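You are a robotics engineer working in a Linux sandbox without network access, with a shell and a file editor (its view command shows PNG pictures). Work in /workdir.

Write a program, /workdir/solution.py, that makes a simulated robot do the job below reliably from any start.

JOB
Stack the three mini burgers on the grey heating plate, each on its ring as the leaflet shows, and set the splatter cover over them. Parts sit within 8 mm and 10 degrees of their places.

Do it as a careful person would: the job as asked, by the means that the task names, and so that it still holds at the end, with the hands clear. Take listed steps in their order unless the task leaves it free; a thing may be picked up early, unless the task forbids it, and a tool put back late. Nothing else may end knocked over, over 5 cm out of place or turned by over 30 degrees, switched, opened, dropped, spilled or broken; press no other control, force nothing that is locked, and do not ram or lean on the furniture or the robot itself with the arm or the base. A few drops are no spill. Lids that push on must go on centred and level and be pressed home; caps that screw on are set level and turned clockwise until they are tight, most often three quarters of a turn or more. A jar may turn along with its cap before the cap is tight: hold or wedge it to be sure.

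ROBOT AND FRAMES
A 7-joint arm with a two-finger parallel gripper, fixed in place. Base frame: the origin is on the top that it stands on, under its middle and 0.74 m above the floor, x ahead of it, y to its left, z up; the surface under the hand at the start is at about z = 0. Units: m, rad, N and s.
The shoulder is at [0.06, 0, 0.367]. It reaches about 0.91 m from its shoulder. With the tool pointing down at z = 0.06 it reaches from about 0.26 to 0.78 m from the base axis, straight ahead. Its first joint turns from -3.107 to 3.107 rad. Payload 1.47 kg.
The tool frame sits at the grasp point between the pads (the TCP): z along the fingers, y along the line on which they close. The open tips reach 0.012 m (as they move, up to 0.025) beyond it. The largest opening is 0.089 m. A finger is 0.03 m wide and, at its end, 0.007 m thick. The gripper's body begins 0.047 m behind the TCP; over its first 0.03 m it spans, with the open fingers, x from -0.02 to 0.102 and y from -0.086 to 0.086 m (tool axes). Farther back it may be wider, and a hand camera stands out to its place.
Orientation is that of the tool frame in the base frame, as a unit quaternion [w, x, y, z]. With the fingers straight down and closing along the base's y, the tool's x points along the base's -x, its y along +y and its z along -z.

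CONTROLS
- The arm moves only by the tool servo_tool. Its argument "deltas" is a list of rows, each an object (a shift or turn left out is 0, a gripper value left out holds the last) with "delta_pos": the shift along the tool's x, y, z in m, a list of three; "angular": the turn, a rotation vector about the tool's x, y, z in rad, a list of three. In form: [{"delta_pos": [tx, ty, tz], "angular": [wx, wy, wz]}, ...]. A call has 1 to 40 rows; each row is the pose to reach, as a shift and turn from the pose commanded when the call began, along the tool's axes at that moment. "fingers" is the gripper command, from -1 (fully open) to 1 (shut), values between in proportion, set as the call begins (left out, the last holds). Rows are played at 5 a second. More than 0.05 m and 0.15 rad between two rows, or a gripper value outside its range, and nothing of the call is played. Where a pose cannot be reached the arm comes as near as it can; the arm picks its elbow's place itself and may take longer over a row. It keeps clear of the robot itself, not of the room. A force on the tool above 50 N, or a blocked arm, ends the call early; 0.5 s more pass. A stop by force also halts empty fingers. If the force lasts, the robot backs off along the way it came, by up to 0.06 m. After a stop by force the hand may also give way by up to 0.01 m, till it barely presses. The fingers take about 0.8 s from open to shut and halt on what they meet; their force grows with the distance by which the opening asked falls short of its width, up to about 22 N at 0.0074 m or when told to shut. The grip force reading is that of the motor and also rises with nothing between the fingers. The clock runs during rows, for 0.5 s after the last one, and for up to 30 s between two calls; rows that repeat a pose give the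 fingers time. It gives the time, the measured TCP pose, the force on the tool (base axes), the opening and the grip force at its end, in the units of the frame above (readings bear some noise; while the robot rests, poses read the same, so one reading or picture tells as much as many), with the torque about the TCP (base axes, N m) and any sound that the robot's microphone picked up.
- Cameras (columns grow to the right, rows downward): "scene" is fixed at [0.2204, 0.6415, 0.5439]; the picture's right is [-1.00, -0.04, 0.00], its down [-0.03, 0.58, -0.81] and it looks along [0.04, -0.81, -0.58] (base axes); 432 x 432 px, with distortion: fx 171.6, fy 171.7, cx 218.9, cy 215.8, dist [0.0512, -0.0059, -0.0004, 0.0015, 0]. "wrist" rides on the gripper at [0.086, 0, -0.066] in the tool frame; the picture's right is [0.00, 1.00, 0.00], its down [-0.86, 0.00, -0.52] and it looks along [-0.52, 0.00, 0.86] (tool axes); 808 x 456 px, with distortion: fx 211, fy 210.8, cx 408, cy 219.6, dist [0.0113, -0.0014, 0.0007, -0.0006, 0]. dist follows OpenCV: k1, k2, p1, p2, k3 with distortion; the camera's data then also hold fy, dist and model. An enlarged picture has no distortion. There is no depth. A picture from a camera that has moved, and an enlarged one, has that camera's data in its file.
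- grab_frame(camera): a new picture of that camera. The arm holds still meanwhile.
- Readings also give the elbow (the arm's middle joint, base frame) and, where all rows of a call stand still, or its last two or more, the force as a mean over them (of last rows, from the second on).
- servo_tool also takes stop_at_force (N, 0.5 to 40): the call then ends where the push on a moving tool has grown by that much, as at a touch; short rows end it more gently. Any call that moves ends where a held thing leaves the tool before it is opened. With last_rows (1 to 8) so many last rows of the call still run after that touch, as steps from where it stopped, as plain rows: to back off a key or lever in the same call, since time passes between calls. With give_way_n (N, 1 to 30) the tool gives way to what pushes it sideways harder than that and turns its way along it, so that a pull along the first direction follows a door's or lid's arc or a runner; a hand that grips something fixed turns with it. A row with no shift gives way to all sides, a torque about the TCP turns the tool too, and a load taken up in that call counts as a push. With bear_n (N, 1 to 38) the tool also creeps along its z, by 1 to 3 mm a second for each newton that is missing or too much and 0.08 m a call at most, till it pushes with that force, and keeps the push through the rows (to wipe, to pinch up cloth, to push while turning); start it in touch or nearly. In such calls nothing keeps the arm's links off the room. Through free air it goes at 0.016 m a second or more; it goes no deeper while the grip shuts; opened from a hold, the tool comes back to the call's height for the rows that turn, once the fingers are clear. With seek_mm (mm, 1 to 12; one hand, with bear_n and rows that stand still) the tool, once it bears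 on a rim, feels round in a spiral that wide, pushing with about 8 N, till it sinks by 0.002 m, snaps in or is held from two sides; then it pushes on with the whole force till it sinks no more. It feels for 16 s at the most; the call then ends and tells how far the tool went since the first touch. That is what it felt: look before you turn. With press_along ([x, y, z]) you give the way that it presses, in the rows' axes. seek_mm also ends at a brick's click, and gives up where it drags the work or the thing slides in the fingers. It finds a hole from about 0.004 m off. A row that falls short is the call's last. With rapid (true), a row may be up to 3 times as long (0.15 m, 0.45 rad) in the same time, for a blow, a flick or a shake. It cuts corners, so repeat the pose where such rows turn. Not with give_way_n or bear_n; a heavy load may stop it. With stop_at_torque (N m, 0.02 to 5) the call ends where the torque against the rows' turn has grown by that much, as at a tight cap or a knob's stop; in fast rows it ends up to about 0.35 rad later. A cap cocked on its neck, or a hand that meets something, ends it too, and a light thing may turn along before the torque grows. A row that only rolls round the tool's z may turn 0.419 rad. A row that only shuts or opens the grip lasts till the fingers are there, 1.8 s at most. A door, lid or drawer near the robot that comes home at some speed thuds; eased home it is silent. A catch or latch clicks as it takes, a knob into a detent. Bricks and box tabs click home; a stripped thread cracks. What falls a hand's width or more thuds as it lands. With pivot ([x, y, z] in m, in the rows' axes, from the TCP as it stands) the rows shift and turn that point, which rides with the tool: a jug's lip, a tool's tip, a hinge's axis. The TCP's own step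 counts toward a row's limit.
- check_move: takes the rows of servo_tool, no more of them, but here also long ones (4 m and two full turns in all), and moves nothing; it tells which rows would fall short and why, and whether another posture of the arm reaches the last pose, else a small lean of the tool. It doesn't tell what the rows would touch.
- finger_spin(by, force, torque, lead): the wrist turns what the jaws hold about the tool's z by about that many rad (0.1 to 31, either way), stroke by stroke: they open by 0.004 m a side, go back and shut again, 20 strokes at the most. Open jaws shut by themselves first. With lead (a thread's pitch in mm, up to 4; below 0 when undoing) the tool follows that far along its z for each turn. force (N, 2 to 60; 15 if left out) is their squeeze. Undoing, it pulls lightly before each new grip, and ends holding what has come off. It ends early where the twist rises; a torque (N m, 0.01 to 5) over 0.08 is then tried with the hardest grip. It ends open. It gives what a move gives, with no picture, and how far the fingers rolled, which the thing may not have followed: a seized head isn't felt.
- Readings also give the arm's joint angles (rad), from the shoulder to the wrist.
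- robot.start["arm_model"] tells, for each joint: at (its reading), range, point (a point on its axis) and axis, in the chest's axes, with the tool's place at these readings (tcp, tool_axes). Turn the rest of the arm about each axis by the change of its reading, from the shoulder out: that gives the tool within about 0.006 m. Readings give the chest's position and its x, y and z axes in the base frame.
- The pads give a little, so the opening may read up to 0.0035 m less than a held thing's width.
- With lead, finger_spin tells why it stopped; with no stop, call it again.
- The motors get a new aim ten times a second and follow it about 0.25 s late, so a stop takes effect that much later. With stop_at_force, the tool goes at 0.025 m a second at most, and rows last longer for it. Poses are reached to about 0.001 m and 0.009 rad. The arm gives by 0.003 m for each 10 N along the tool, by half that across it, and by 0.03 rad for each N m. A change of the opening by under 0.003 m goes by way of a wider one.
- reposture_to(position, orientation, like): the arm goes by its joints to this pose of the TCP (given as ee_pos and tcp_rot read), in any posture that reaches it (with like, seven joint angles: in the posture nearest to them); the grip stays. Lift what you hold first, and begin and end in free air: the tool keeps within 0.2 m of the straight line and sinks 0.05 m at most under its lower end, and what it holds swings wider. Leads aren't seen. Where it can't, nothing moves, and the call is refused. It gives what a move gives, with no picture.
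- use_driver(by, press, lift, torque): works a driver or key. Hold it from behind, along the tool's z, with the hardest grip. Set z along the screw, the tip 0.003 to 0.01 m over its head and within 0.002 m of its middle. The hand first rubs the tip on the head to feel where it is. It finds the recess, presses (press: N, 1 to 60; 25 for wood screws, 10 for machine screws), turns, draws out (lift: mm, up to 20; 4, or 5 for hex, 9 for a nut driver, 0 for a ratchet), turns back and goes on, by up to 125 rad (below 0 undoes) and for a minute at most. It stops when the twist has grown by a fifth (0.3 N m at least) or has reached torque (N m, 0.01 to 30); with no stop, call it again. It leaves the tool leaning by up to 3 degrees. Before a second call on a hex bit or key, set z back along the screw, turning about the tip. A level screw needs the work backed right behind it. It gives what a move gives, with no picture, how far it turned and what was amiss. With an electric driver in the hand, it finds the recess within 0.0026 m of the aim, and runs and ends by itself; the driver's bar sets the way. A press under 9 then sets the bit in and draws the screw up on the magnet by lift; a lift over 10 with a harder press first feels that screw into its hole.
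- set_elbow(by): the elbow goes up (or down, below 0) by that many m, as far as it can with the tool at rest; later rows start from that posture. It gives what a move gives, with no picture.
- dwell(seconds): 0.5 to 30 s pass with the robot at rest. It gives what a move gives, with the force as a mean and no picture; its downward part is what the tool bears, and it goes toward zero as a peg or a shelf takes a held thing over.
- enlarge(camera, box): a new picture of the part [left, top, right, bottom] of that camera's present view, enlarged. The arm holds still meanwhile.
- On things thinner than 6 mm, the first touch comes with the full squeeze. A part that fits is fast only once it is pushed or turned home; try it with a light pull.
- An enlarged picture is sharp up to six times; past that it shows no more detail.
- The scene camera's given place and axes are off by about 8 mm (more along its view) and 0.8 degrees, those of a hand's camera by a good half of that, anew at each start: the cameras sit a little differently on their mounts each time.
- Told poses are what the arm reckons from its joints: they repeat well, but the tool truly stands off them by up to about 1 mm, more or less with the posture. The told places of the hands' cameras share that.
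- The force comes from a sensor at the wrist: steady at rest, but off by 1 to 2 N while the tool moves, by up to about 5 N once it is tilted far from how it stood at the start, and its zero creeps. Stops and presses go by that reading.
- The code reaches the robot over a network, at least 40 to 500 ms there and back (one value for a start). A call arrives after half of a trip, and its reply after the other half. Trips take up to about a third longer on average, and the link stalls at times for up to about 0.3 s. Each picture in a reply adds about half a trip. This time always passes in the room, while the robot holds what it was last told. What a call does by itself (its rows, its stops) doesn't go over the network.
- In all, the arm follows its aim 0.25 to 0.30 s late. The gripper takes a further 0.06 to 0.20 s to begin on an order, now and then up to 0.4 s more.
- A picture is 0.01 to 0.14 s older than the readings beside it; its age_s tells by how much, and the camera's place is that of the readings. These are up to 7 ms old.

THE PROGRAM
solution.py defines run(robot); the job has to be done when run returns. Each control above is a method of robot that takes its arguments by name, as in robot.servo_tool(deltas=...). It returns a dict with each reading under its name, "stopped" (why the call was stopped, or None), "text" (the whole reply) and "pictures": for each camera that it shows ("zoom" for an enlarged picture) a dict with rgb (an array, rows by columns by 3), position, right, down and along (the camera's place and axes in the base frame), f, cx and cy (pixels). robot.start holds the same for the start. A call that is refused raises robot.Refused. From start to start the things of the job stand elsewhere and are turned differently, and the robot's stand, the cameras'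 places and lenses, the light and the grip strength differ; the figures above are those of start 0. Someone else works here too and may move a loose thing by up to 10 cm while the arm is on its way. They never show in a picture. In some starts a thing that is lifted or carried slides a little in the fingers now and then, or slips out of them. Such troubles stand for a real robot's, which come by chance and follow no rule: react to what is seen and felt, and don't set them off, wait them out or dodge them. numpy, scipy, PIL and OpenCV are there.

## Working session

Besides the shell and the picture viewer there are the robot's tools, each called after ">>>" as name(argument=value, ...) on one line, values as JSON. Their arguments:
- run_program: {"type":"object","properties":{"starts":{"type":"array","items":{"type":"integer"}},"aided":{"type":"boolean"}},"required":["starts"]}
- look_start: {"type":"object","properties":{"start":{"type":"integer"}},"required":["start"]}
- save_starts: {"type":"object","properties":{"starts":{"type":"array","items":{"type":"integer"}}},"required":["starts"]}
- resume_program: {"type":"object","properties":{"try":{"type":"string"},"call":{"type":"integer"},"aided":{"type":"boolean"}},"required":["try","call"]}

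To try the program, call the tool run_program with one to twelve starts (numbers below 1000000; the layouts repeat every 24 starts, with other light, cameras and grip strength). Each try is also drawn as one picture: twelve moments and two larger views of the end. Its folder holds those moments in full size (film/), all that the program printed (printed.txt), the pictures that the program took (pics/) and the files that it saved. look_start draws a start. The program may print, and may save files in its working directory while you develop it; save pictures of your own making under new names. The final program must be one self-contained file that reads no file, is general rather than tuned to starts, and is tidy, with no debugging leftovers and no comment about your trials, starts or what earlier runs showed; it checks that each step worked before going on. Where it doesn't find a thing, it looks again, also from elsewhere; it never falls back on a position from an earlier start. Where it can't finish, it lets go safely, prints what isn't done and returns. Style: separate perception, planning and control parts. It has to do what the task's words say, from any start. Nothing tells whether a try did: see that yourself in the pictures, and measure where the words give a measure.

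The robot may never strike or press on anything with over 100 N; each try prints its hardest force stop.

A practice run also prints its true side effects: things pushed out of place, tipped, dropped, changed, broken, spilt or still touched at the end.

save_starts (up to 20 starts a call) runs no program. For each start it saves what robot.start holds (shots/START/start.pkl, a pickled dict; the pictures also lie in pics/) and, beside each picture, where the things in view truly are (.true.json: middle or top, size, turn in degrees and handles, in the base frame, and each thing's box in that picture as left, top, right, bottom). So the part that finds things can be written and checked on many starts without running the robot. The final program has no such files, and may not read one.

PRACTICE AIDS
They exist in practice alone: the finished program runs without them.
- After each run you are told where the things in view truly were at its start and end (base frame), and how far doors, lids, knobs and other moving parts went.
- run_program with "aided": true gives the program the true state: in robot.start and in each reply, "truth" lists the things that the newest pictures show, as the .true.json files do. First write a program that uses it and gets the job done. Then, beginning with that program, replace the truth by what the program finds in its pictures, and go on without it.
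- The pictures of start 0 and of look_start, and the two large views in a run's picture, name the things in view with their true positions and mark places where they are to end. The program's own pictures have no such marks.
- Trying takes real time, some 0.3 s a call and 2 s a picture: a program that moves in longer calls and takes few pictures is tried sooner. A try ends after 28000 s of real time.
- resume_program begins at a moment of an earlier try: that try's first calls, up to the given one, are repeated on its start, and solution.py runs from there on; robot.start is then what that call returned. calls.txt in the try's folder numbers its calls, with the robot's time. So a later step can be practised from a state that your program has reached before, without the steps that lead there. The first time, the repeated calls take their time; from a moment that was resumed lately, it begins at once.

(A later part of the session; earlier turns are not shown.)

View /workdir/dev/a.png

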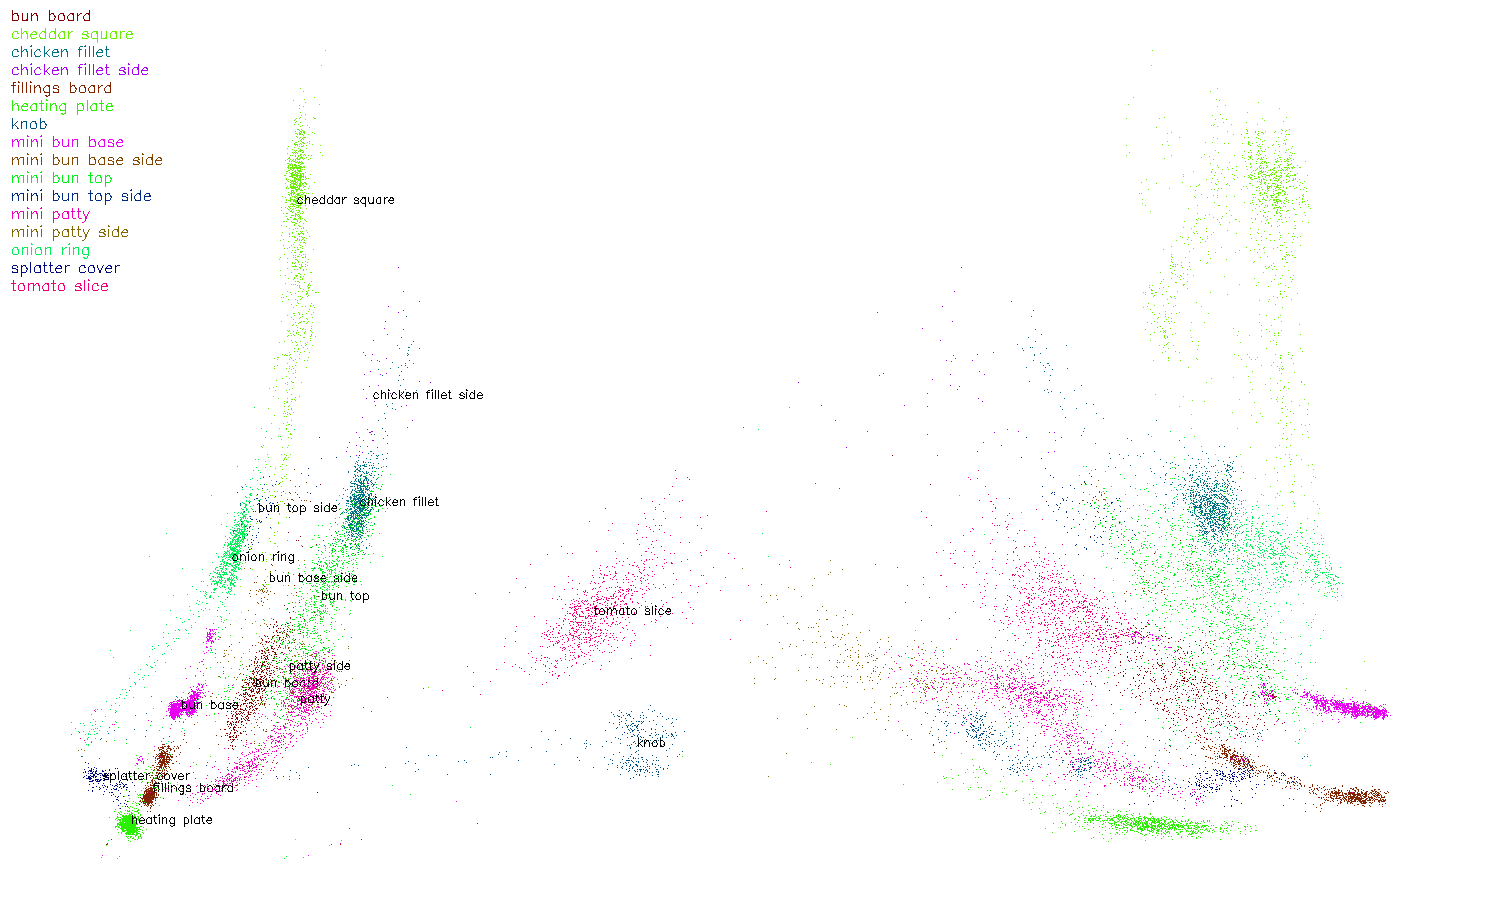

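```bash
cd /workdir; ls; ls dev src runs; cat src/a_head.py
```

```text
dev
pics
runs
shots
solution.py
src
start0
dev:
a.png
b.png
col.py
ds.pkl
geo.py
geo2.py
kin.py
label.py
lib0.py
m0.png
m1.png
m2.png
mont.py
mount0.npy
plot.py
sheet.py
tab.py
truth.py

runs:
002_start1
004_start0
005_start0
006_start0
007_start0
008_start0
009_start0
009_start10
009_start13
009_start17
009_start2
009_start20
009_start22
009_start7

src:
a_head.py
"""Stacks three mini burgers on the heating plate and sets the splatter cover over them.

The file has five parts: the job's data, perception, planning, control and the
job's steps. Poses are 4 x 4 matrices in the base frame. A thing's own frame
has its origin in the middle of its underside and z up. Units: m, rad, N.
"""
from dataclasses import dataclass

import cv2
import numpy as np
from scipy.optimize import least_squares
from scipy.spatial.transform import Rotation


# =============================================================================
# Geometry
# =============================================================================

def make_pose(position=(0, 0, 0), turn=(0, 0, 0)):
    """The pose with this position and rotation vector."""
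    pose = np.eye(4)
    pose[:3, :3] = cv2.Rodrigues(np.array(turn, float))[0]
    pose[:3, 3] = position
    return pose


def level_pose(x, y, z, yaw=0.0):
    return make_pose((x, y, z), (0, 0, yaw))


def shifted(pose, shift):
    """The pose moved by a shift along the base's axes."""
    return make_pose(shift) @ pose


def inverse(pose):
    result = np.eye(4)
    result[:3, :3] = pose[:3, :3].T
    result[:3, 3] = -pose[:3, :3].T @ pose[:3, 3]
    return result


def transform(pose, points):
    return np.asarray(points, float) @ pose[:3, :3].T + pose[:3, 3]


def turn_of(rotation):
    return Rotation.from_matrix(rotation[:3, :3]).as_rotvec()


def yaw_of(pose):
    return float(np.arctan2(pose[1, 0], pose[0, 0]))


def tilt_of(pose):
    return float(np.arccos(np.clip(pose[2, 2], -1, 1)))


def wrap(angle, period=2 * np.pi):
    return (angle + period / 2) % period - period / 2


def ground_distance(first, second):
    """The horizontal distance between two poses."""
    return float(np.linalg.norm(first[:2, 3] - second[:2, 3]))


def circle(radius, z=0.0, count=48):
    angles = np.arange(count) * 2 * np.pi / count
    return np.c_[radius * np.cos(angles), radius * np.sin(angles), np.full(count, z)]


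def lathe(*profile):
    """Points on the solid of revolution with this (radius, z) profile."""
    return np.vstack([circle(radius, z) for radius, z in profile])


def rectangle(length, width, z, step=0.01):
    """Points along the sides of a level rectangle."""
    xs = np.linspace(-length / 2, length / 2, int(length / step) + 2)
    ys = np.linspace(-width / 2, width / 2, int(width / step) + 2)
    return np.array([(x, y, z) for x in xs for y in ys[[0, -1]]]
                    + [(x, y, z) for x in xs[[0, -1]] for y in ys[1:-1]])


def block(length, width, height):
    return np.vstack([rectangle(length, width, 0.0), rectangle(length, width, height)])


def lattice(xs, ys, zs):
    return np.stack(np.meshgrid(xs, ys, zs, indexing="ij"), -1).reshape(-1, 3)
```

```bash
cd /workdir; cat dev/lib0.py; cat dev/kin.py; cat dev/geo.py; cat dev/truth.py; cat dev/sheet.py
```

```text
import numpy as np, pickle, time
from scipy.spatial.transform import Rotation as Rot

def quat_R(q): return Rot.from_quat([q[1],q[2],q[3],q[0]]).as_matrix()
def down(yaw=0.0, pitch=0.0):
    return Rot.from_euler('z',yaw).as_matrix()@Rot.from_euler('y',-pitch).as_matrix()@np.diag([-1.,1,-1])
class A:
    def __init__(s,robot): s.r=robot; s.last=robot.start
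    def rows(s,p,R,step=0.04,n=None):
        p0=np.array(s.last['ee_pos']); R0=quat_R(s.last['tcp_rot'])
        d=R0.T@(np.array(p)-p0); w=Rot.from_matrix(R0.T@R).as_rotvec()
        n=n or int(max(1,np.ceil(np.linalg.norm(d)/step),np.ceil(np.linalg.norm(w)/0.13)))
        return [{'delta_pos':list(d*i/n),'angular':list(w*i/n)} for i in range(1,n+1)]
    def move(s,p,R,step=0.04,v=False,**k):
        s.last=s.r.servo_tool(deltas=s.rows(p,R,step),**k)
        if v: print(s.last['text'])
        else: s.show()
    def show(s,t=''):
        l=s.last; print(t,l['time_s'],l['ee_pos'],l['tcp_rot'],'F',l['wrist_force'],'w',l['width'],'g',l['grip_force'],l['stopped'],l.get('sound'))
    def fing(s,c,n=1):
        s.last=s.r.servo_tool(deltas=[{}]*n,fingers=c); s.show('fing %.3f'%c)
def hand(yaw=0.0, lean=0.0):
    return Rot.from_euler('z',yaw).as_matrix()@Rot.from_euler('y',-lean).as_matrix()@np.diag([1.,-1,-1])
def polar(az,r,z): return np.array([0.06+r*np.cos(az),r*np.sin(az),z])
LOG=[]
def snap(a,tag,box=None,cam='wrist'):
    r=a.r.grab_frame(camera=cam) if box is None else a.r.enlarge(camera=cam,box=box)
    p=dict(list(r['pictures'].values())[0]); p.update(tag=tag,truth=r.get('truth'),ee=a.last['ee_pos'],rot=a.last['tcp_rot'],q=a.last['joint angles'],width=a.last['width'])
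    LOG.append(p); return p
def save(): pickle.dump(LOG,open('log.pkl','wb'))
def quat(R):
    q=Rot.from_matrix(R).as_quat(); return [q[3],q[0],q[1],q[2]]
def repo(a,p,R,like=None):
    k={} if like is None else {'like':like}
    a.last=a.r.reposture_to(position=list(map(float,p)),orientation=list(map(float,quat(R))),**k); a.show('repo'); print(a.last['joint angles'])
TIPW=[0,.0215,.0355,.0488,.0581,.0622,.0707,.0799,.0888]; TIPZ=[.0245,.025,.0242,.0228,.0212,.0203,.0181,.0154,.0122]
tip=lambda w: float(np.interp(w,TIPW,TIPZ))
cmd=lambda w: float(np.clip(1-w/0.0445,-1,1))
def goto(a,K,p,yaw,lean=0,R=None):
    p=np.array(p,float); az=np.arctan2(p[1],p[0]-0.06); R=hand(yaw,lean) if R is None else R
    rel=(np.arctan2(R[1,0],R[0,0])-az+np.pi)%(2*np.pi)-np.pi
    q,e=K.ik(p,R,[az,0.3,0,2.0,0,0.8,-rel]); assert e<1e-3,(p,e)
    a.last=a.r.reposture_to(position=list(map(float,p)),orientation=list(map(float,quat(R))),like=list(map(float,q)))
import numpy as np
from scipy.spatial.transform import Rotation as Rot
def axis_rot(a,t):
    K=np.array([[0,-a[2],a[1]],[a[2],0,-a[0]],[-a[1],a[0],0]])
    return np.eye(3)+np.sin(t)*K+(1-np.cos(t))*K@K
class Kin:
    def __init__(s,start):
        m=start['arm_model']; s.q0=np.array(m['at']); s.lim=np.array(m['range'])
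        s.pt=np.array(m['point'])+start['chest position']; s.ax=np.array(m['axis']); s.ax/=np.linalg.norm(s.ax,axis=1)[:,None]
        s.tcp=np.array(m['tcp'])+start['chest position']; s.R=Rot.from_matrix(np.array(m['tool_axes']).T).as_matrix()
    def fk(s,q):
        R=np.eye(3); t=np.zeros(3); P=[];A=[]
        for i in range(7):
            P.append(R@s.pt[i]+t); A.append(R@s.ax[i])
            Q=axis_rot(s.ax[i],q[i]-s.q0[i]); t=t+R@(s.pt[i]-Q@s.pt[i]); R=R@Q
        return R@s.tcp+t,R@s.R,np.array(P),np.array(A)
    def ik(s,p,R,q,pref=None,it=60):
        q=np.array(q,float)
        for k in range(it):
            p1,R1,P,A=s.fk(q)
            e=np.r_[p-p1,0.3*Rot.from_matrix(R@R1.T).as_rotvec()]
            J=np.vstack([np.cross(A,p1-P).T,0.3*A.T])
            Ji=J.T@np.linalg.inv(J@J.T+1e-4*np.eye(6))
            dq=Ji@e
            if k<it-10: dq+=(np.eye(7)-Ji@J)@(np.array([0,0,-0.5*q[2],0,0,0,0]))
            dq*=min(1,0.4/(np.abs(dq).max()+1e-9))
            q=np.clip(q+dq,s.lim[:,0],s.lim[:,1])
        return q,np.linalg.norm(e)
import sys,pickle; sys.path[:0]=['/workdir/dev','/workdir/src']
from a_head import *
from sheet import *
np.set_printoptions(precision=4,suppress=True,linewidth=160)
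class V:
    def __init__(s,p):
        s.p=p; s.told=np.eye(4); s.told[:3,:3]=Rotation.from_matrix(np.c_[p['right'],p['down'],p['along']]).as_matrix(); s.told[:3,3]=p['position']
        s.K=np.array([[p['f'],0,p['cx']],[0,p.get('fy',p['f']),p['cy']],[0,0,1]])
        s.rgb=cv2.undistort(p['rgb'],s.K,np.array(p['dist'])) if 'dist' in p else p['rgb']
        s.g=cv2.GaussianBlur(s.rgb.astype(np.float32).mean(2),(0,0),0.6)
    def proj(s,P,m,c=(0,0)):
        d=transform(inverse(s.told@make_pose(m[:3],m[3:])),P)@s.K.T
        return d[:,:2]/d[:,2:]+np.array(c)
    def ray(s,uv,m,z):
        C=s.told@make_pose(m[:3],m[3:]); d=C[:3,:3]@np.linalg.solve(s.K,[uv[0],uv[1],1]); return C[:3,3]+d*(z-C[2,3])/d[2]
    def ortho(s,m,T,L,W,res=0.00025):
        X,Y=np.meshgrid(np.arange(-L/2,L/2,res),np.arange(W/2,-W/2,-res)); uv=s.proj(transform(T,np.c_[X.ravel(),Y.ravel(),0*X.ravel()]),m).astype(np.float32).reshape(X.shape+(2,))
        return cv2.remap(s.rgb,uv,None,cv2.INTER_LINEAR)
if __name__=='__main__':
  L=pickle.load(open('runs/006_start0/log.pkl','rb'))
  Vs=[V(L[i]) for i in (0,1,3,10,12,13,14,16,17,18,19,20)]
  x=np.r_[np.zeros(6),0.273,-0.2,-np.pi/2,0.031,0.084,0.006]
  C=circle(1,0,48)
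  def pts(x,k): return transform(level_pose(x[6],x[7],x[11],x[8]),C*x[9]+[k*x[10],0,0])
  for it,rng in enumerate((0.009,0.006,0.003,0.002,0.002)):
    M=[]
    for vi,v in enumerate(Vs):
      for k in (-1,0,1):
        P=pts(x,k); uv=v.proj(P,x[:6]); x2=x.copy(); x2[9]+=rng; d=v.proj(pts(x2,k),x[:6])-uv
        t=np.linspace(-1,1,41); S=(uv[:,None]+t[None,:,None]*d[:,None]).astype(np.float32)
        pr=cv2.remap(v.g,S,None,cv2.INTER_LINEAR); b=np.maximum(pr[:,0],pr[:,-1]); w=np.clip(pr-(b+0.5*(pr.max(1)-b))[:,None],0,None)
        ok=(pr.max(1)>1.25*b)&(pr.min(1)>45); tt=(w*t).sum(1)/(w.sum(1)+1e-9)
        tg=np.roll(uv,1,0)-np.roll(uv,-1,0); n=np.c_[tg[:,1],-tg[:,0]]; n/=np.linalg.norm(n,axis=1)[:,None]
        M.append((v,k,ok,uv+tt[:,None]*d,n))
    def res(x): return np.concatenate([((v.proj(pts(x,k),x[:6],(0,0))-m)*n).sum(1)[ok]/(v.K[0,0]/211) for v,k,ok,m,n in M])
    r=least_squares(res,x,loss='soft_l1',f_scale=0.3,x_scale=0.001); x=r.x; print(x,len(r.fun),np.median(np.abs(r.fun)))
  np.save('dev/mount0.npy',x[:6])
  for v in Vs:
    e=np.concatenate([((vv.proj(pts(x,k),x[:6])-m)*n).sum(1)[ok] for vv,k,ok,m,n in M if vv is v]); print(len(e),np.median(np.abs(e)).round(2),end='; ')
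  a=Vs[-1].ortho(x[:6],level_pose(x[6],x[7],0.013,x[8]),0.32,0.14); 
  sheet([a],1,'dev/a.png')
import json, numpy as np
def things(s):
    T={}
    for f in ['scene','wrist']:
        for x in json.load(open(f'/workdir/shots/{s}/pics/000_{f}.true.json'))['things']:
            T[(x['name'],tuple(x['centre']))]=x
    return list(T.values())
import pickle,cv2,numpy as np,sys,glob
def sheet(ims,cols,out,scale=1.0):
    ims=[cv2.resize(i,None,fx=scale,fy=scale,interpolation=cv2.INTER_AREA) if scale!=1 else i for i in ims]
    h=max(i.shape[0] for i in ims); w=max(i.shape[1] for i in ims)
    ims=[np.pad(i,((0,h-i.shape[0]),(0,w-i.shape[1]),(0,0))) for i in ims]
    while len(ims)%cols: ims.append(np.zeros_like(ims[0]))
    cv2.imwrite(out,np.vstack([np.hstack(ims[i:i+cols]) for i in range(0,len(ims),cols)])[:,:,::-1])
def last(): return sorted(glob.glob('/workdir/runs/*'))[-1]
```

```bash
cd /workdir; cat dev/label.py; cat dev/geo2.py; cat dev/col.py; cat solution.py | tail -80
```

```text
from geo import *
import glob
def merged(L):
    T={}
    for p in L:
        for t in p['truth'] or []: T[(t['name'],tuple(t['centre']))]=t
    return list(T.values())
def calib(L,pl):
    Vs=[V(p) for p in L if p['tag'] in('calib',)]
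    x=np.r_[np.zeros(6),pl['centre'][:2],np.radians(pl['yaw'])]; C=circle(1,0,48); c=(-.5,-.5)
    pts=lambda x,k,r=0.03: transform(level_pose(x[6],x[7],0.006,x[8]),C*r+[k*0.086,0,0])
    for rng in (0.012,0.01,0.008,0.005,0.004,0.003):
        M=[]
        for v in Vs:
          for k in (-1,0,1):
            uv=v.proj(pts(x,k),x[:6],c); d=v.proj(pts(x,k,0.03+rng),x[:6],c)-uv
            t=np.linspace(-1,1,41); S=(uv[:,None]+t[None,:,None]*d[:,None]).astype(np.float32)
            pr=cv2.remap(v.g,S,None,cv2.INTER_LINEAR); b=np.maximum(pr[:,0],pr[:,-1]); w=np.clip(pr-(b+0.5*(pr.max(1)-b))[:,None],0,None)
            ok=(pr.max(1)>1.25*b)&(pr.min(1)>35); tt=(w*t).sum(1)/(w.sum(1)+1e-9)
            tg=np.roll(uv,1,0)-np.roll(uv,-1,0); n=np.c_[tg[:,1],-tg[:,0]]; n/=np.linalg.norm(n,axis=1)[:,None]
            M.append((v,k,ok,uv+tt[:,None]*d,n))
        res=lambda x: np.concatenate([((v.proj(pts(x,k),x[:6],c)-m)*n).sum(1)[ok] for v,k,ok,m,n in M]+[x[3:6]*100])
        r=least_squares(res,x,loss='soft_l1',f_scale=0.3,x_scale=0.001); x=r.x
    print(x,len(r.fun),np.median(np.abs(r.fun)),pl['centre'],pl['yaw']); return x[:6]
def feats(rgb,ref):
    Lg=np.log(cv2.GaussianBlur(rgb.astype(np.float32),(0,0),0.8)+4)-ref
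    return np.dstack([Lg[...,0]-Lg[...,1],Lg[...,1]-Lg[...,2],Lg[...,1]])
def tref(rgbs):
    X=np.vstack([np.log(cv2.GaussianBlur(r.astype(np.float32),(0,0),1.5)[::4,::4]+4).reshape(-1,3) for r in rgbs])
    u=X[:,0]-X[:,1]; v=X[:,1]-X[:,2]; g=(u-0.45*v<-0.085)&(X[:,1]>3.7)
    m=X[g]; l=np.median(m[:,1]); return np.array([l+np.median(u[g]),l,l-np.median(v[g])])
if __name__=='__main__':
  S={}; DS=[]
  for d in sorted(glob.glob('runs/009*/log.pkl'))+['runs/006_start0/log.pkl','runs/008_start0/log.pkl']:
    L=pickle.load(open(d,'rb')); T=merged(L[:9])
    if '009' in d:
        m=calib(L,[t for t in T if 'plate' in t['name']][0])
        if 'start0' in d: m0=m
    else: m=m0
    ref=tref([p['rgb'] for p in L if p['tag']=='survey']); print(d,np.exp(ref), sorted({t['name'] for t in merged(L) if t['size'][0]>0.1}))
    DS.append((d,m,ref))
    for p in L:
        v=V(p); F=feats(v.rgb,ref); zoom=p['f']>220
        for t in p['truth']:
            n=t['name']; c=np.array(t['centre']); h=t['size'][2]; P={}
            if t['size'][0]<0.1:
                if t['tilt']>3: continue
                top=h/2
                if 'onion' in n: P[n]=lathe((0.019,top*.8),(0.021,top),(0.023,top*.8))
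                elif 'top' in n: P[n]=lathe((0.004,top),(0.01,top-.001),(0.016,top-.004),(0.021,top-.008)); side=(0.027,-0.007)
                else: P[n]=lathe((0.004,top),(0.01,top),(0.016,top),(0.021,top))
                w=v.told[:3,3]-c; 
                if np.hypot(*w[:2])>0.7*w[2] and np.linalg.norm(w)<(0.3 if zoom else 0.2) and ('bun' in n or 'chick' in n or 'patty' in n):
                    a=np.arctan2(w[1],w[0])+np.linspace(-.8,.8,40); P[n+' side']=np.c_[0.0275*np.cos(a),0.0275*np.sin(a),0*a-(0.005 if 'top' in n else 0)]
                G=make_pose(c)
            else:
                G=level_pose(c[0],c[1],0,np.radians(t['yaw']))
                if 'plate' in n: P[n]=np.vstack([lattice([-.129,-.043,.043,.129,-.086,0,.086],np.linspace(-.02,.02,9),[.006]),lattice(np.linspace(-.13,.13,30),[.056],[.013])])
                elif 'board' in n: P[n]=lattice(np.linspace(-.12,.12,25),np.linspace(-.085,.05,15),[.01])
                elif 'cover' in n: P[n]=lattice(np.linspace(-.08,.08,20),[-.025,.025],[.08]); P['knob']=lathe((0.003,.102),(0.007,.102))
            for k,Q in P.items():
                Q=transform(G,Q); dd=transform(inverse(v.told),Q)
                if dd[:,2].min()<0.03 or np.linalg.norm(dd.mean(0))>0.62: continue
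                uv=v.proj(Q,m,(-.5,-.5)).round().astype(int); rr=dd[:,1]/dd[:,2]
                ok=(uv[:,0]>3)&(uv[:,0]<804)&(uv[:,1]>3)&(uv[:,1]<450)&(rr<0.08)
                if ok.sum()>8: S.setdefault(k,[]).append(F[uv[ok,1],uv[ok,0]])
  pickle.dump(DS,open('dev/ds.pkl','wb'))
  im=np.full((900,1500,3),255,np.uint8); rs=np.random.default_rng(1)
  for i,(k,v) in enumerate(sorted(S.items())):
    X=np.vstack(v); md=np.median(X,0); sd=1.48*np.median(np.abs(X-md),0); print(f'{k:22s}',len(v),md.round(2),sd.round(3),np.percentile(X[:,2],[3,97]).round(2))
    col=cv2.cvtColor(np.uint8([[[i*47%180,255,130+110*(i%2)]]]),cv2.COLOR_HSV2RGB)[0,0].tolist()
    for x in X[rs.choice(len(X),1500)]:
        cv2.circle(im,(int(80+x[0]*520),int(740-x[1]*450)),0,col,-1); cv2.circle(im,(int(1250+x[2]*280),int(740-x[1]*450)),0,col,-1)
    cv2.putText(im,k,(10,20+i*18),0,0.5,col,1); cv2.putText(im,k.replace('mini ',''),(int(80+md[0]*520),int(740-md[1]*450)),0,0.4,(0,0,0),1)
  sheet([im],1,'dev/a.png')
from geo import *
L=pickle.load(open('runs/006_start0/log.pkl','rb')); L8=pickle.load(open('runs/008_start0/log.pkl','rb'))
Vs=[V(L[i]) for i in (3,10,12,13,14,16,17,18,19,20)]
x=np.r_[np.load('dev/mount0.npy'),0.2726,-0.2019,-np.pi/2,0.0304,0.0863,0.0023,0,0]
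C=circle(1,0,48)
def pts(x,k): return transform(level_pose(x[6],x[7],x[11],x[8]),C*x[9]+[k*x[10],0,0])
for it,rng in enumerate((0.004,0.004,0.004,0.004)):
    M=[]
    for vi,v in enumerate(Vs):
      for k in (-1,0,1):
        P=pts(x,k); uv=v.proj(P,x[:6],x[12:]); x2=x.copy(); x2[9]+=rng; d=v.proj(pts(x2,k),x[:6],x[12:])-uv
        t=np.linspace(-1,1,41); S=(uv[:,None]+t[None,:,None]*d[:,None]).astype(np.float32)
        pr=cv2.remap(v.g,S,None,cv2.INTER_LINEAR); b=np.maximum(pr[:,0],pr[:,-1]); w=np.clip(pr-(b+0.5*(pr.max(1)-b))[:,None],0,None)
        ok=(pr.max(1)>1.25*b)&(pr.min(1)>45); tt=(w*t).sum(1)/(w.sum(1)+1e-9)
        tg=np.roll(uv,1,0)-np.roll(uv,-1,0); n=np.c_[tg[:,1],-tg[:,0]]; n/=np.linalg.norm(n,axis=1)[:,None]
        M.append((v,k,ok,uv+tt[:,None]*d,n))
    def res(x): return np.concatenate([((v.proj(pts(x,k),x[:6],x[12:])-m)*n).sum(1)[ok]/(v.K[0,0]/211) for v,k,ok,m,n in M]+[[(x[11]-0.006)*(1e4 if it>1 else 0)]])
    r=least_squares(res,x,loss='soft_l1' if it<2 else 'linear',f_scale=0.3,x_scale=[0.001]*12+[1,1]); x=r.x; print(x,len(r.fun),np.median(np.abs(r.fun)))
np.save('dev/mount0.npy',x[:6]); m=x[:6]
for v in Vs:
    e=np.concatenate([((vv.proj(pts(x,k),x[:6],x[12:])-mm)*n).sum(1)[ok] for vv,k,ok,mm,n in M if vv is v]); print(len(e),np.median(np.abs(e)).round(2),end='; ')
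print()
a=Vs[-1].ortho(m,level_pose(x[6],x[7],0.013,x[8]),0.32,0.14).astype(float).mean(2)
for nm,pr,n in (('x',a[100:120].mean(0),640),('y',a[:,470:490].mean(1),280)):
    g=np.abs(np.diff(pr)); print(nm,[(round((i+0.5-n)*0.25,1),round(g[i])) for i in range(1,len(g)-1) if g[i]>2.5 and g[i]>=g[i-1] and g[i]>g[i+1]])
n,lab,st,ce=cv2.connectedComponentsWithStats((a[470:525]>140).astype(np.uint8)); print((ce[1:]-[640,280-470])*0.25,st[1:,2]*0.25)
v=V(L8[26]); print('slab top',v.ray((259,284),m,0.1))
for z in (0.05,0.06,0.07): print('slab bottom',z,v.ray((271,268),m,z))
print('foot',v.ray((403,253),m,0.0))
v=V(L[16]); print('slab corner',v.ray((686,266),m,0.1),[v.ray((660,252),m,z) for z in (0.05,0.06,0.07)], v.ray((584,295),m,0))
ims=[V(L[11]).ortho(m,level_pose(0.439,-0.21,0.08,np.radians(-76)),0.32,0.13),V(L8[17]).ortho(m,level_pose(0.414,-0.52,0.018,-np.pi/2),0.32,0.13)]
sheet(ims,1,'dev/a.png')
import sys; sys.path.insert(0,'dev')
from truth import *
import pickle, cv2
def proj(p,P):
    d=np.atleast_2d(P)-p['position']; x=d@p['right']/(d@p['along']); y=d@p['down']/(d@p['along'])
    k=p.get('dist',[0]*5); r2=x*x+y*y; g=1+k[0]*r2+k[1]*r2*r2
    xd=x*g+2*k[2]*x*y+k[3]*(r2+2*x*x); yd=y*g+k[2]*(r2+2*y*y)+2*k[3]*x*y
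    return np.c_[p['f']*xd+p['cx'],p.get('fy',p['f'])*yd+p['cy']]
if __name__=='__main__':
  S={}
  for s in range(24):
    d=pickle.load(open(f'shots/{s}/start.pkl','rb')); p=d['pictures']['wrist']
    im=cv2.GaussianBlur(p['rgb'].astype(np.float32),(0,0),1.0); L=np.log(im+4)
    u=L[...,0]-L[...,1]; v=L[...,1]-L[...,2]
    g=(u<0)&(v>0.08)&(im[...,1]>40)
    ref=np.median(L[g],axis=0)
    from scipy.spatial.transform import Rotation as Rot
    q=d['tcp_rot']; R=Rot.from_quat(q[1:]+q[:1]).as_matrix()
    print(s,np.exp(ref).round(),(ref[0]-ref[1]).round(2),(ref[1]-ref[2]).round(2),(R.T@(p['position']-d['ee_pos'])).round(3),(R.T@p['along']).round(2),(R.T@p['right']).round(2),p['cx'],p['cy'])
    for t in things(s):
        c=np.array(t['centre']); c[2]=t['foot_top_z'][1] if t['tilt']==0 else c[2]+t['size'][2]/2
        r=0.02 if 'onion' in t['name'] else 0.01
        if 'plate' in t['name']: c[2]=0.006; r=0.04
        P=c+np.c_[r*np.cos(np.arange(16)*.39),r*np.sin(np.arange(16)*.39),np.zeros(16)]
        uv=proj(p,P).round().astype(int)
        if uv.min()<2 or uv[:,0].max()>805 or uv[:,1].max()>250: continue
        x=np.median(L[uv[:,1],uv[:,0]],axis=0)-ref
        S.setdefault(t['name'],[]).append([x[0]-x[1],x[1]-x[2],x[1]])
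  for k,v in S.items():
    v=np.array(v); print(k,len(v),np.percentile(v,[2,50,98],axis=0).T.round(2).tolist())
def polar(az,r,z): return np.array([0.06+r*np.cos(az),r*np.sin(az),z])
LOG=[]
def snap(a,tag,box=None,cam='wrist'):
    r=a.r.grab_frame(camera=cam) if box is None else a.r.enlarge(camera=cam,box=box)
    p=dict(list(r['pictures'].values())[0]); p.update(tag=tag,truth=r.get('truth'),ee=a.last['ee_pos'],rot=a.last['tcp_rot'],q=a.last['joint angles'],width=a.last['width'])
    LOG.append(p); return p
def save(): pickle.dump(LOG,open('log.pkl','wb'))
def quat(R):
    q=Rot.from_matrix(R).as_quat(); return [q[3],q[0],q[1],q[2]]
def repo(a,p,R,like=None):
    k={} if like is None else {'like':like}
    a.last=a.r.reposture_to(position=list(map(float,p)),orientation=list(map(float,quat(R))),**k); a.show('repo'); print(a.last['joint angles'])
TIPW=[0,.0215,.0355,.0488,.0581,.0622,.0707,.0799,.0888]; TIPZ=[.0245,.025,.0242,.0228,.0212,.0203,.0181,.0154,.0122]
tip=lambda w: float(np.interp(w,TIPW,TIPZ))
cmd=lambda w: float(np.clip(1-w/0.0445,-1,1))
def goto(a,K,p,yaw,lean=0,R=None):
    p=np.array(p,float); az=np.arctan2(p[1],p[0]-0.06); R=hand(yaw,lean) if R is None else R
    rel=(np.arctan2(R[1,0],R[0,0])-az+np.pi)%(2*np.pi)-np.pi
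    q,e=K.ik(p,R,[az,0.3,0,2.0,0,0.8,-rel]); assert e<1e-3,(p,e)
    a.last=a.r.reposture_to(position=list(map(float,p)),orientation=list(map(float,quat(R))),like=list(map(float,q)))
import numpy as np
from scipy.spatial.transform import Rotation as Rot
def axis_rot(a,t):
    K=np.array([[0,-a[2],a[1]],[a[2],0,-a[0]],[-a[1],a[0],0]])
    return np.eye(3)+np.sin(t)*K+(1-np.cos(t))*K@K
class Kin:
    def __init__(s,start):
        m=start['arm_model']; s.q0=np.array(m['at']); s.lim=np.array(m['range'])
        s.pt=np.array(m['point'])+start['chest position']; s.ax=np.array(m['axis']); s.ax/=np.linalg.norm(s.ax,axis=1)[:,None]
        s.tcp=np.array(m['tcp'])+start['chest position']; s.R=Rot.from_matrix(np.array(m['tool_axes']).T).as_matrix()
    def fk(s,q):
        R=np.eye(3); t=np.zeros(3); P=[];A=[]
        for i in range(7):
            P.append(R@s.pt[i]+t); A.append(R@s.ax[i])
            Q=axis_rot(s.ax[i],q[i]-s.q0[i]); t=t+R@(s.pt[i]-Q@s.pt[i]); R=R@Q
        return R@s.tcp+t,R@s.R,np.array(P),np.array(A)
    def ik(s,p,R,q,pref=None,it=60):
        q=np.array(q,float)
        for k in range(it):
            p1,R1,P,A=s.fk(q)
            e=np.r_[p-p1,0.3*Rot.from_matrix(R@R1.T).as_rotvec()]
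            J=np.vstack([np.cross(A,p1-P).T,0.3*A.T])
            Ji=J.T@np.linalg.inv(J@J.T+1e-4*np.eye(6))
            dq=Ji@e
            if k<it-10: dq+=(np.eye(7)-Ji@J)@(np.array([0,0,-0.5*q[2],0,0,0,0]))
            dq*=min(1,0.4/(np.abs(dq).max()+1e-9))
            q=np.clip(q+dq,s.lim[:,0],s.lim[:,1])
        return q,np.linalg.norm(e)
def run(robot):
    a=A(robot); K=Kin(robot.start)
    az0=np.arctan2(a.last['ee_pos'][1],a.last['ee_pos'][0]-0.06)
    goto(a,K,polar(az0,0.33,0.33),az0,0.2)
    azs=[-1.4,-0.7,0,0.7,1.4]
    if az0>0: azs=azs[::-1]
    for az in azs:
        goto(a,K,polar(az,0.42,0.39),az,0.45); snap(a,'survey')
    T={}
    for p in LOG:
        for t in p['truth']: T[(t['name'],tuple(t['centre']))]=t
    pl=[t for t in T.values() if 'plate' in t['name']][0]; c=np.array(pl['centre']); az=np.arctan2(c[1],c[0]-0.06)
    goto(a,K,polar((az+azs[-1])/2,0.33,0.3),(az+azs[-1])/2,0)
    c=polar(az,max(0.25,np.hypot(c[0]-0.06,c[1])),0)
    for rel,z,lean in [(0,0.22,0.3),(1.7,0.16,0),(0,0.14,0),(-1.7,0.16,0)]:
        goto(a,K,[c[0],c[1],z],az+rel,lean); snap(a,'calib')
    rng=np.random.default_rng(int(abs(a.r.start['wrist_force'][0]+a.r.start['pictures']['wrist']['rgb'].sum())))
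    for nm in ['mini bun top','mini bun base',['onion ring','tomato slice','chicken fillet'][rng.integers(3)],['mini patty','cheddar square'][rng.integers(2)]]:
        C=[t for t in T.values() if t['name']==nm and 0.23<np.hypot(t['centre'][0]-0.06,t['centre'][1])<0.66 and t['centre'][0]<0.46]
        if not C: continue
        t=max(C,key=lambda t:t['tilt']+t['centre'][2]*100); c=t['centre']; az1=np.arctan2(c[1],c[0]-0.06)
        goto(a,K,polar((az+az1)/2,0.3,0.25),(az+az1)/2); az=az1
        goto(a,K,[c[0],c[1],0.135],az+1.3); snap(a,'near '+nm)
        goto(a,K,[c[0],c[1],0.135],az-0.3); snap(a,'nearz '+nm,[273,115,543,267])
    if abs(robot.start['ee_pos'][0]-0.313)<0.002:
      for p,zb,yaw,ws in [([0.524,0.268],0.002,0.5,[0.054,0.053,0.052,0.051,0.050]),([0.433,0.026],0.002,0.8,[0.054,0.053,0.052,0.051,0.05,0.049,0.048,0.046])]:
        goto(a,K,[0.35,0,0.2],0)
        goto(a,K,p+[0.15],yaw); a.move(p+[0.09],hand(yaw),fingers=cmd(0.07)); z=zb+tip(0.056)
        a.move(p+[z+0.02],hand(yaw)); a.move(p+[z],hand(yaw),step=0.005)
        for w in ws: print('ask',w,end=' '); a.fing(cmd(w))
        a.fing(cmd(0.07)); a.move(p+[0.15],hand(yaw))
    save()
```

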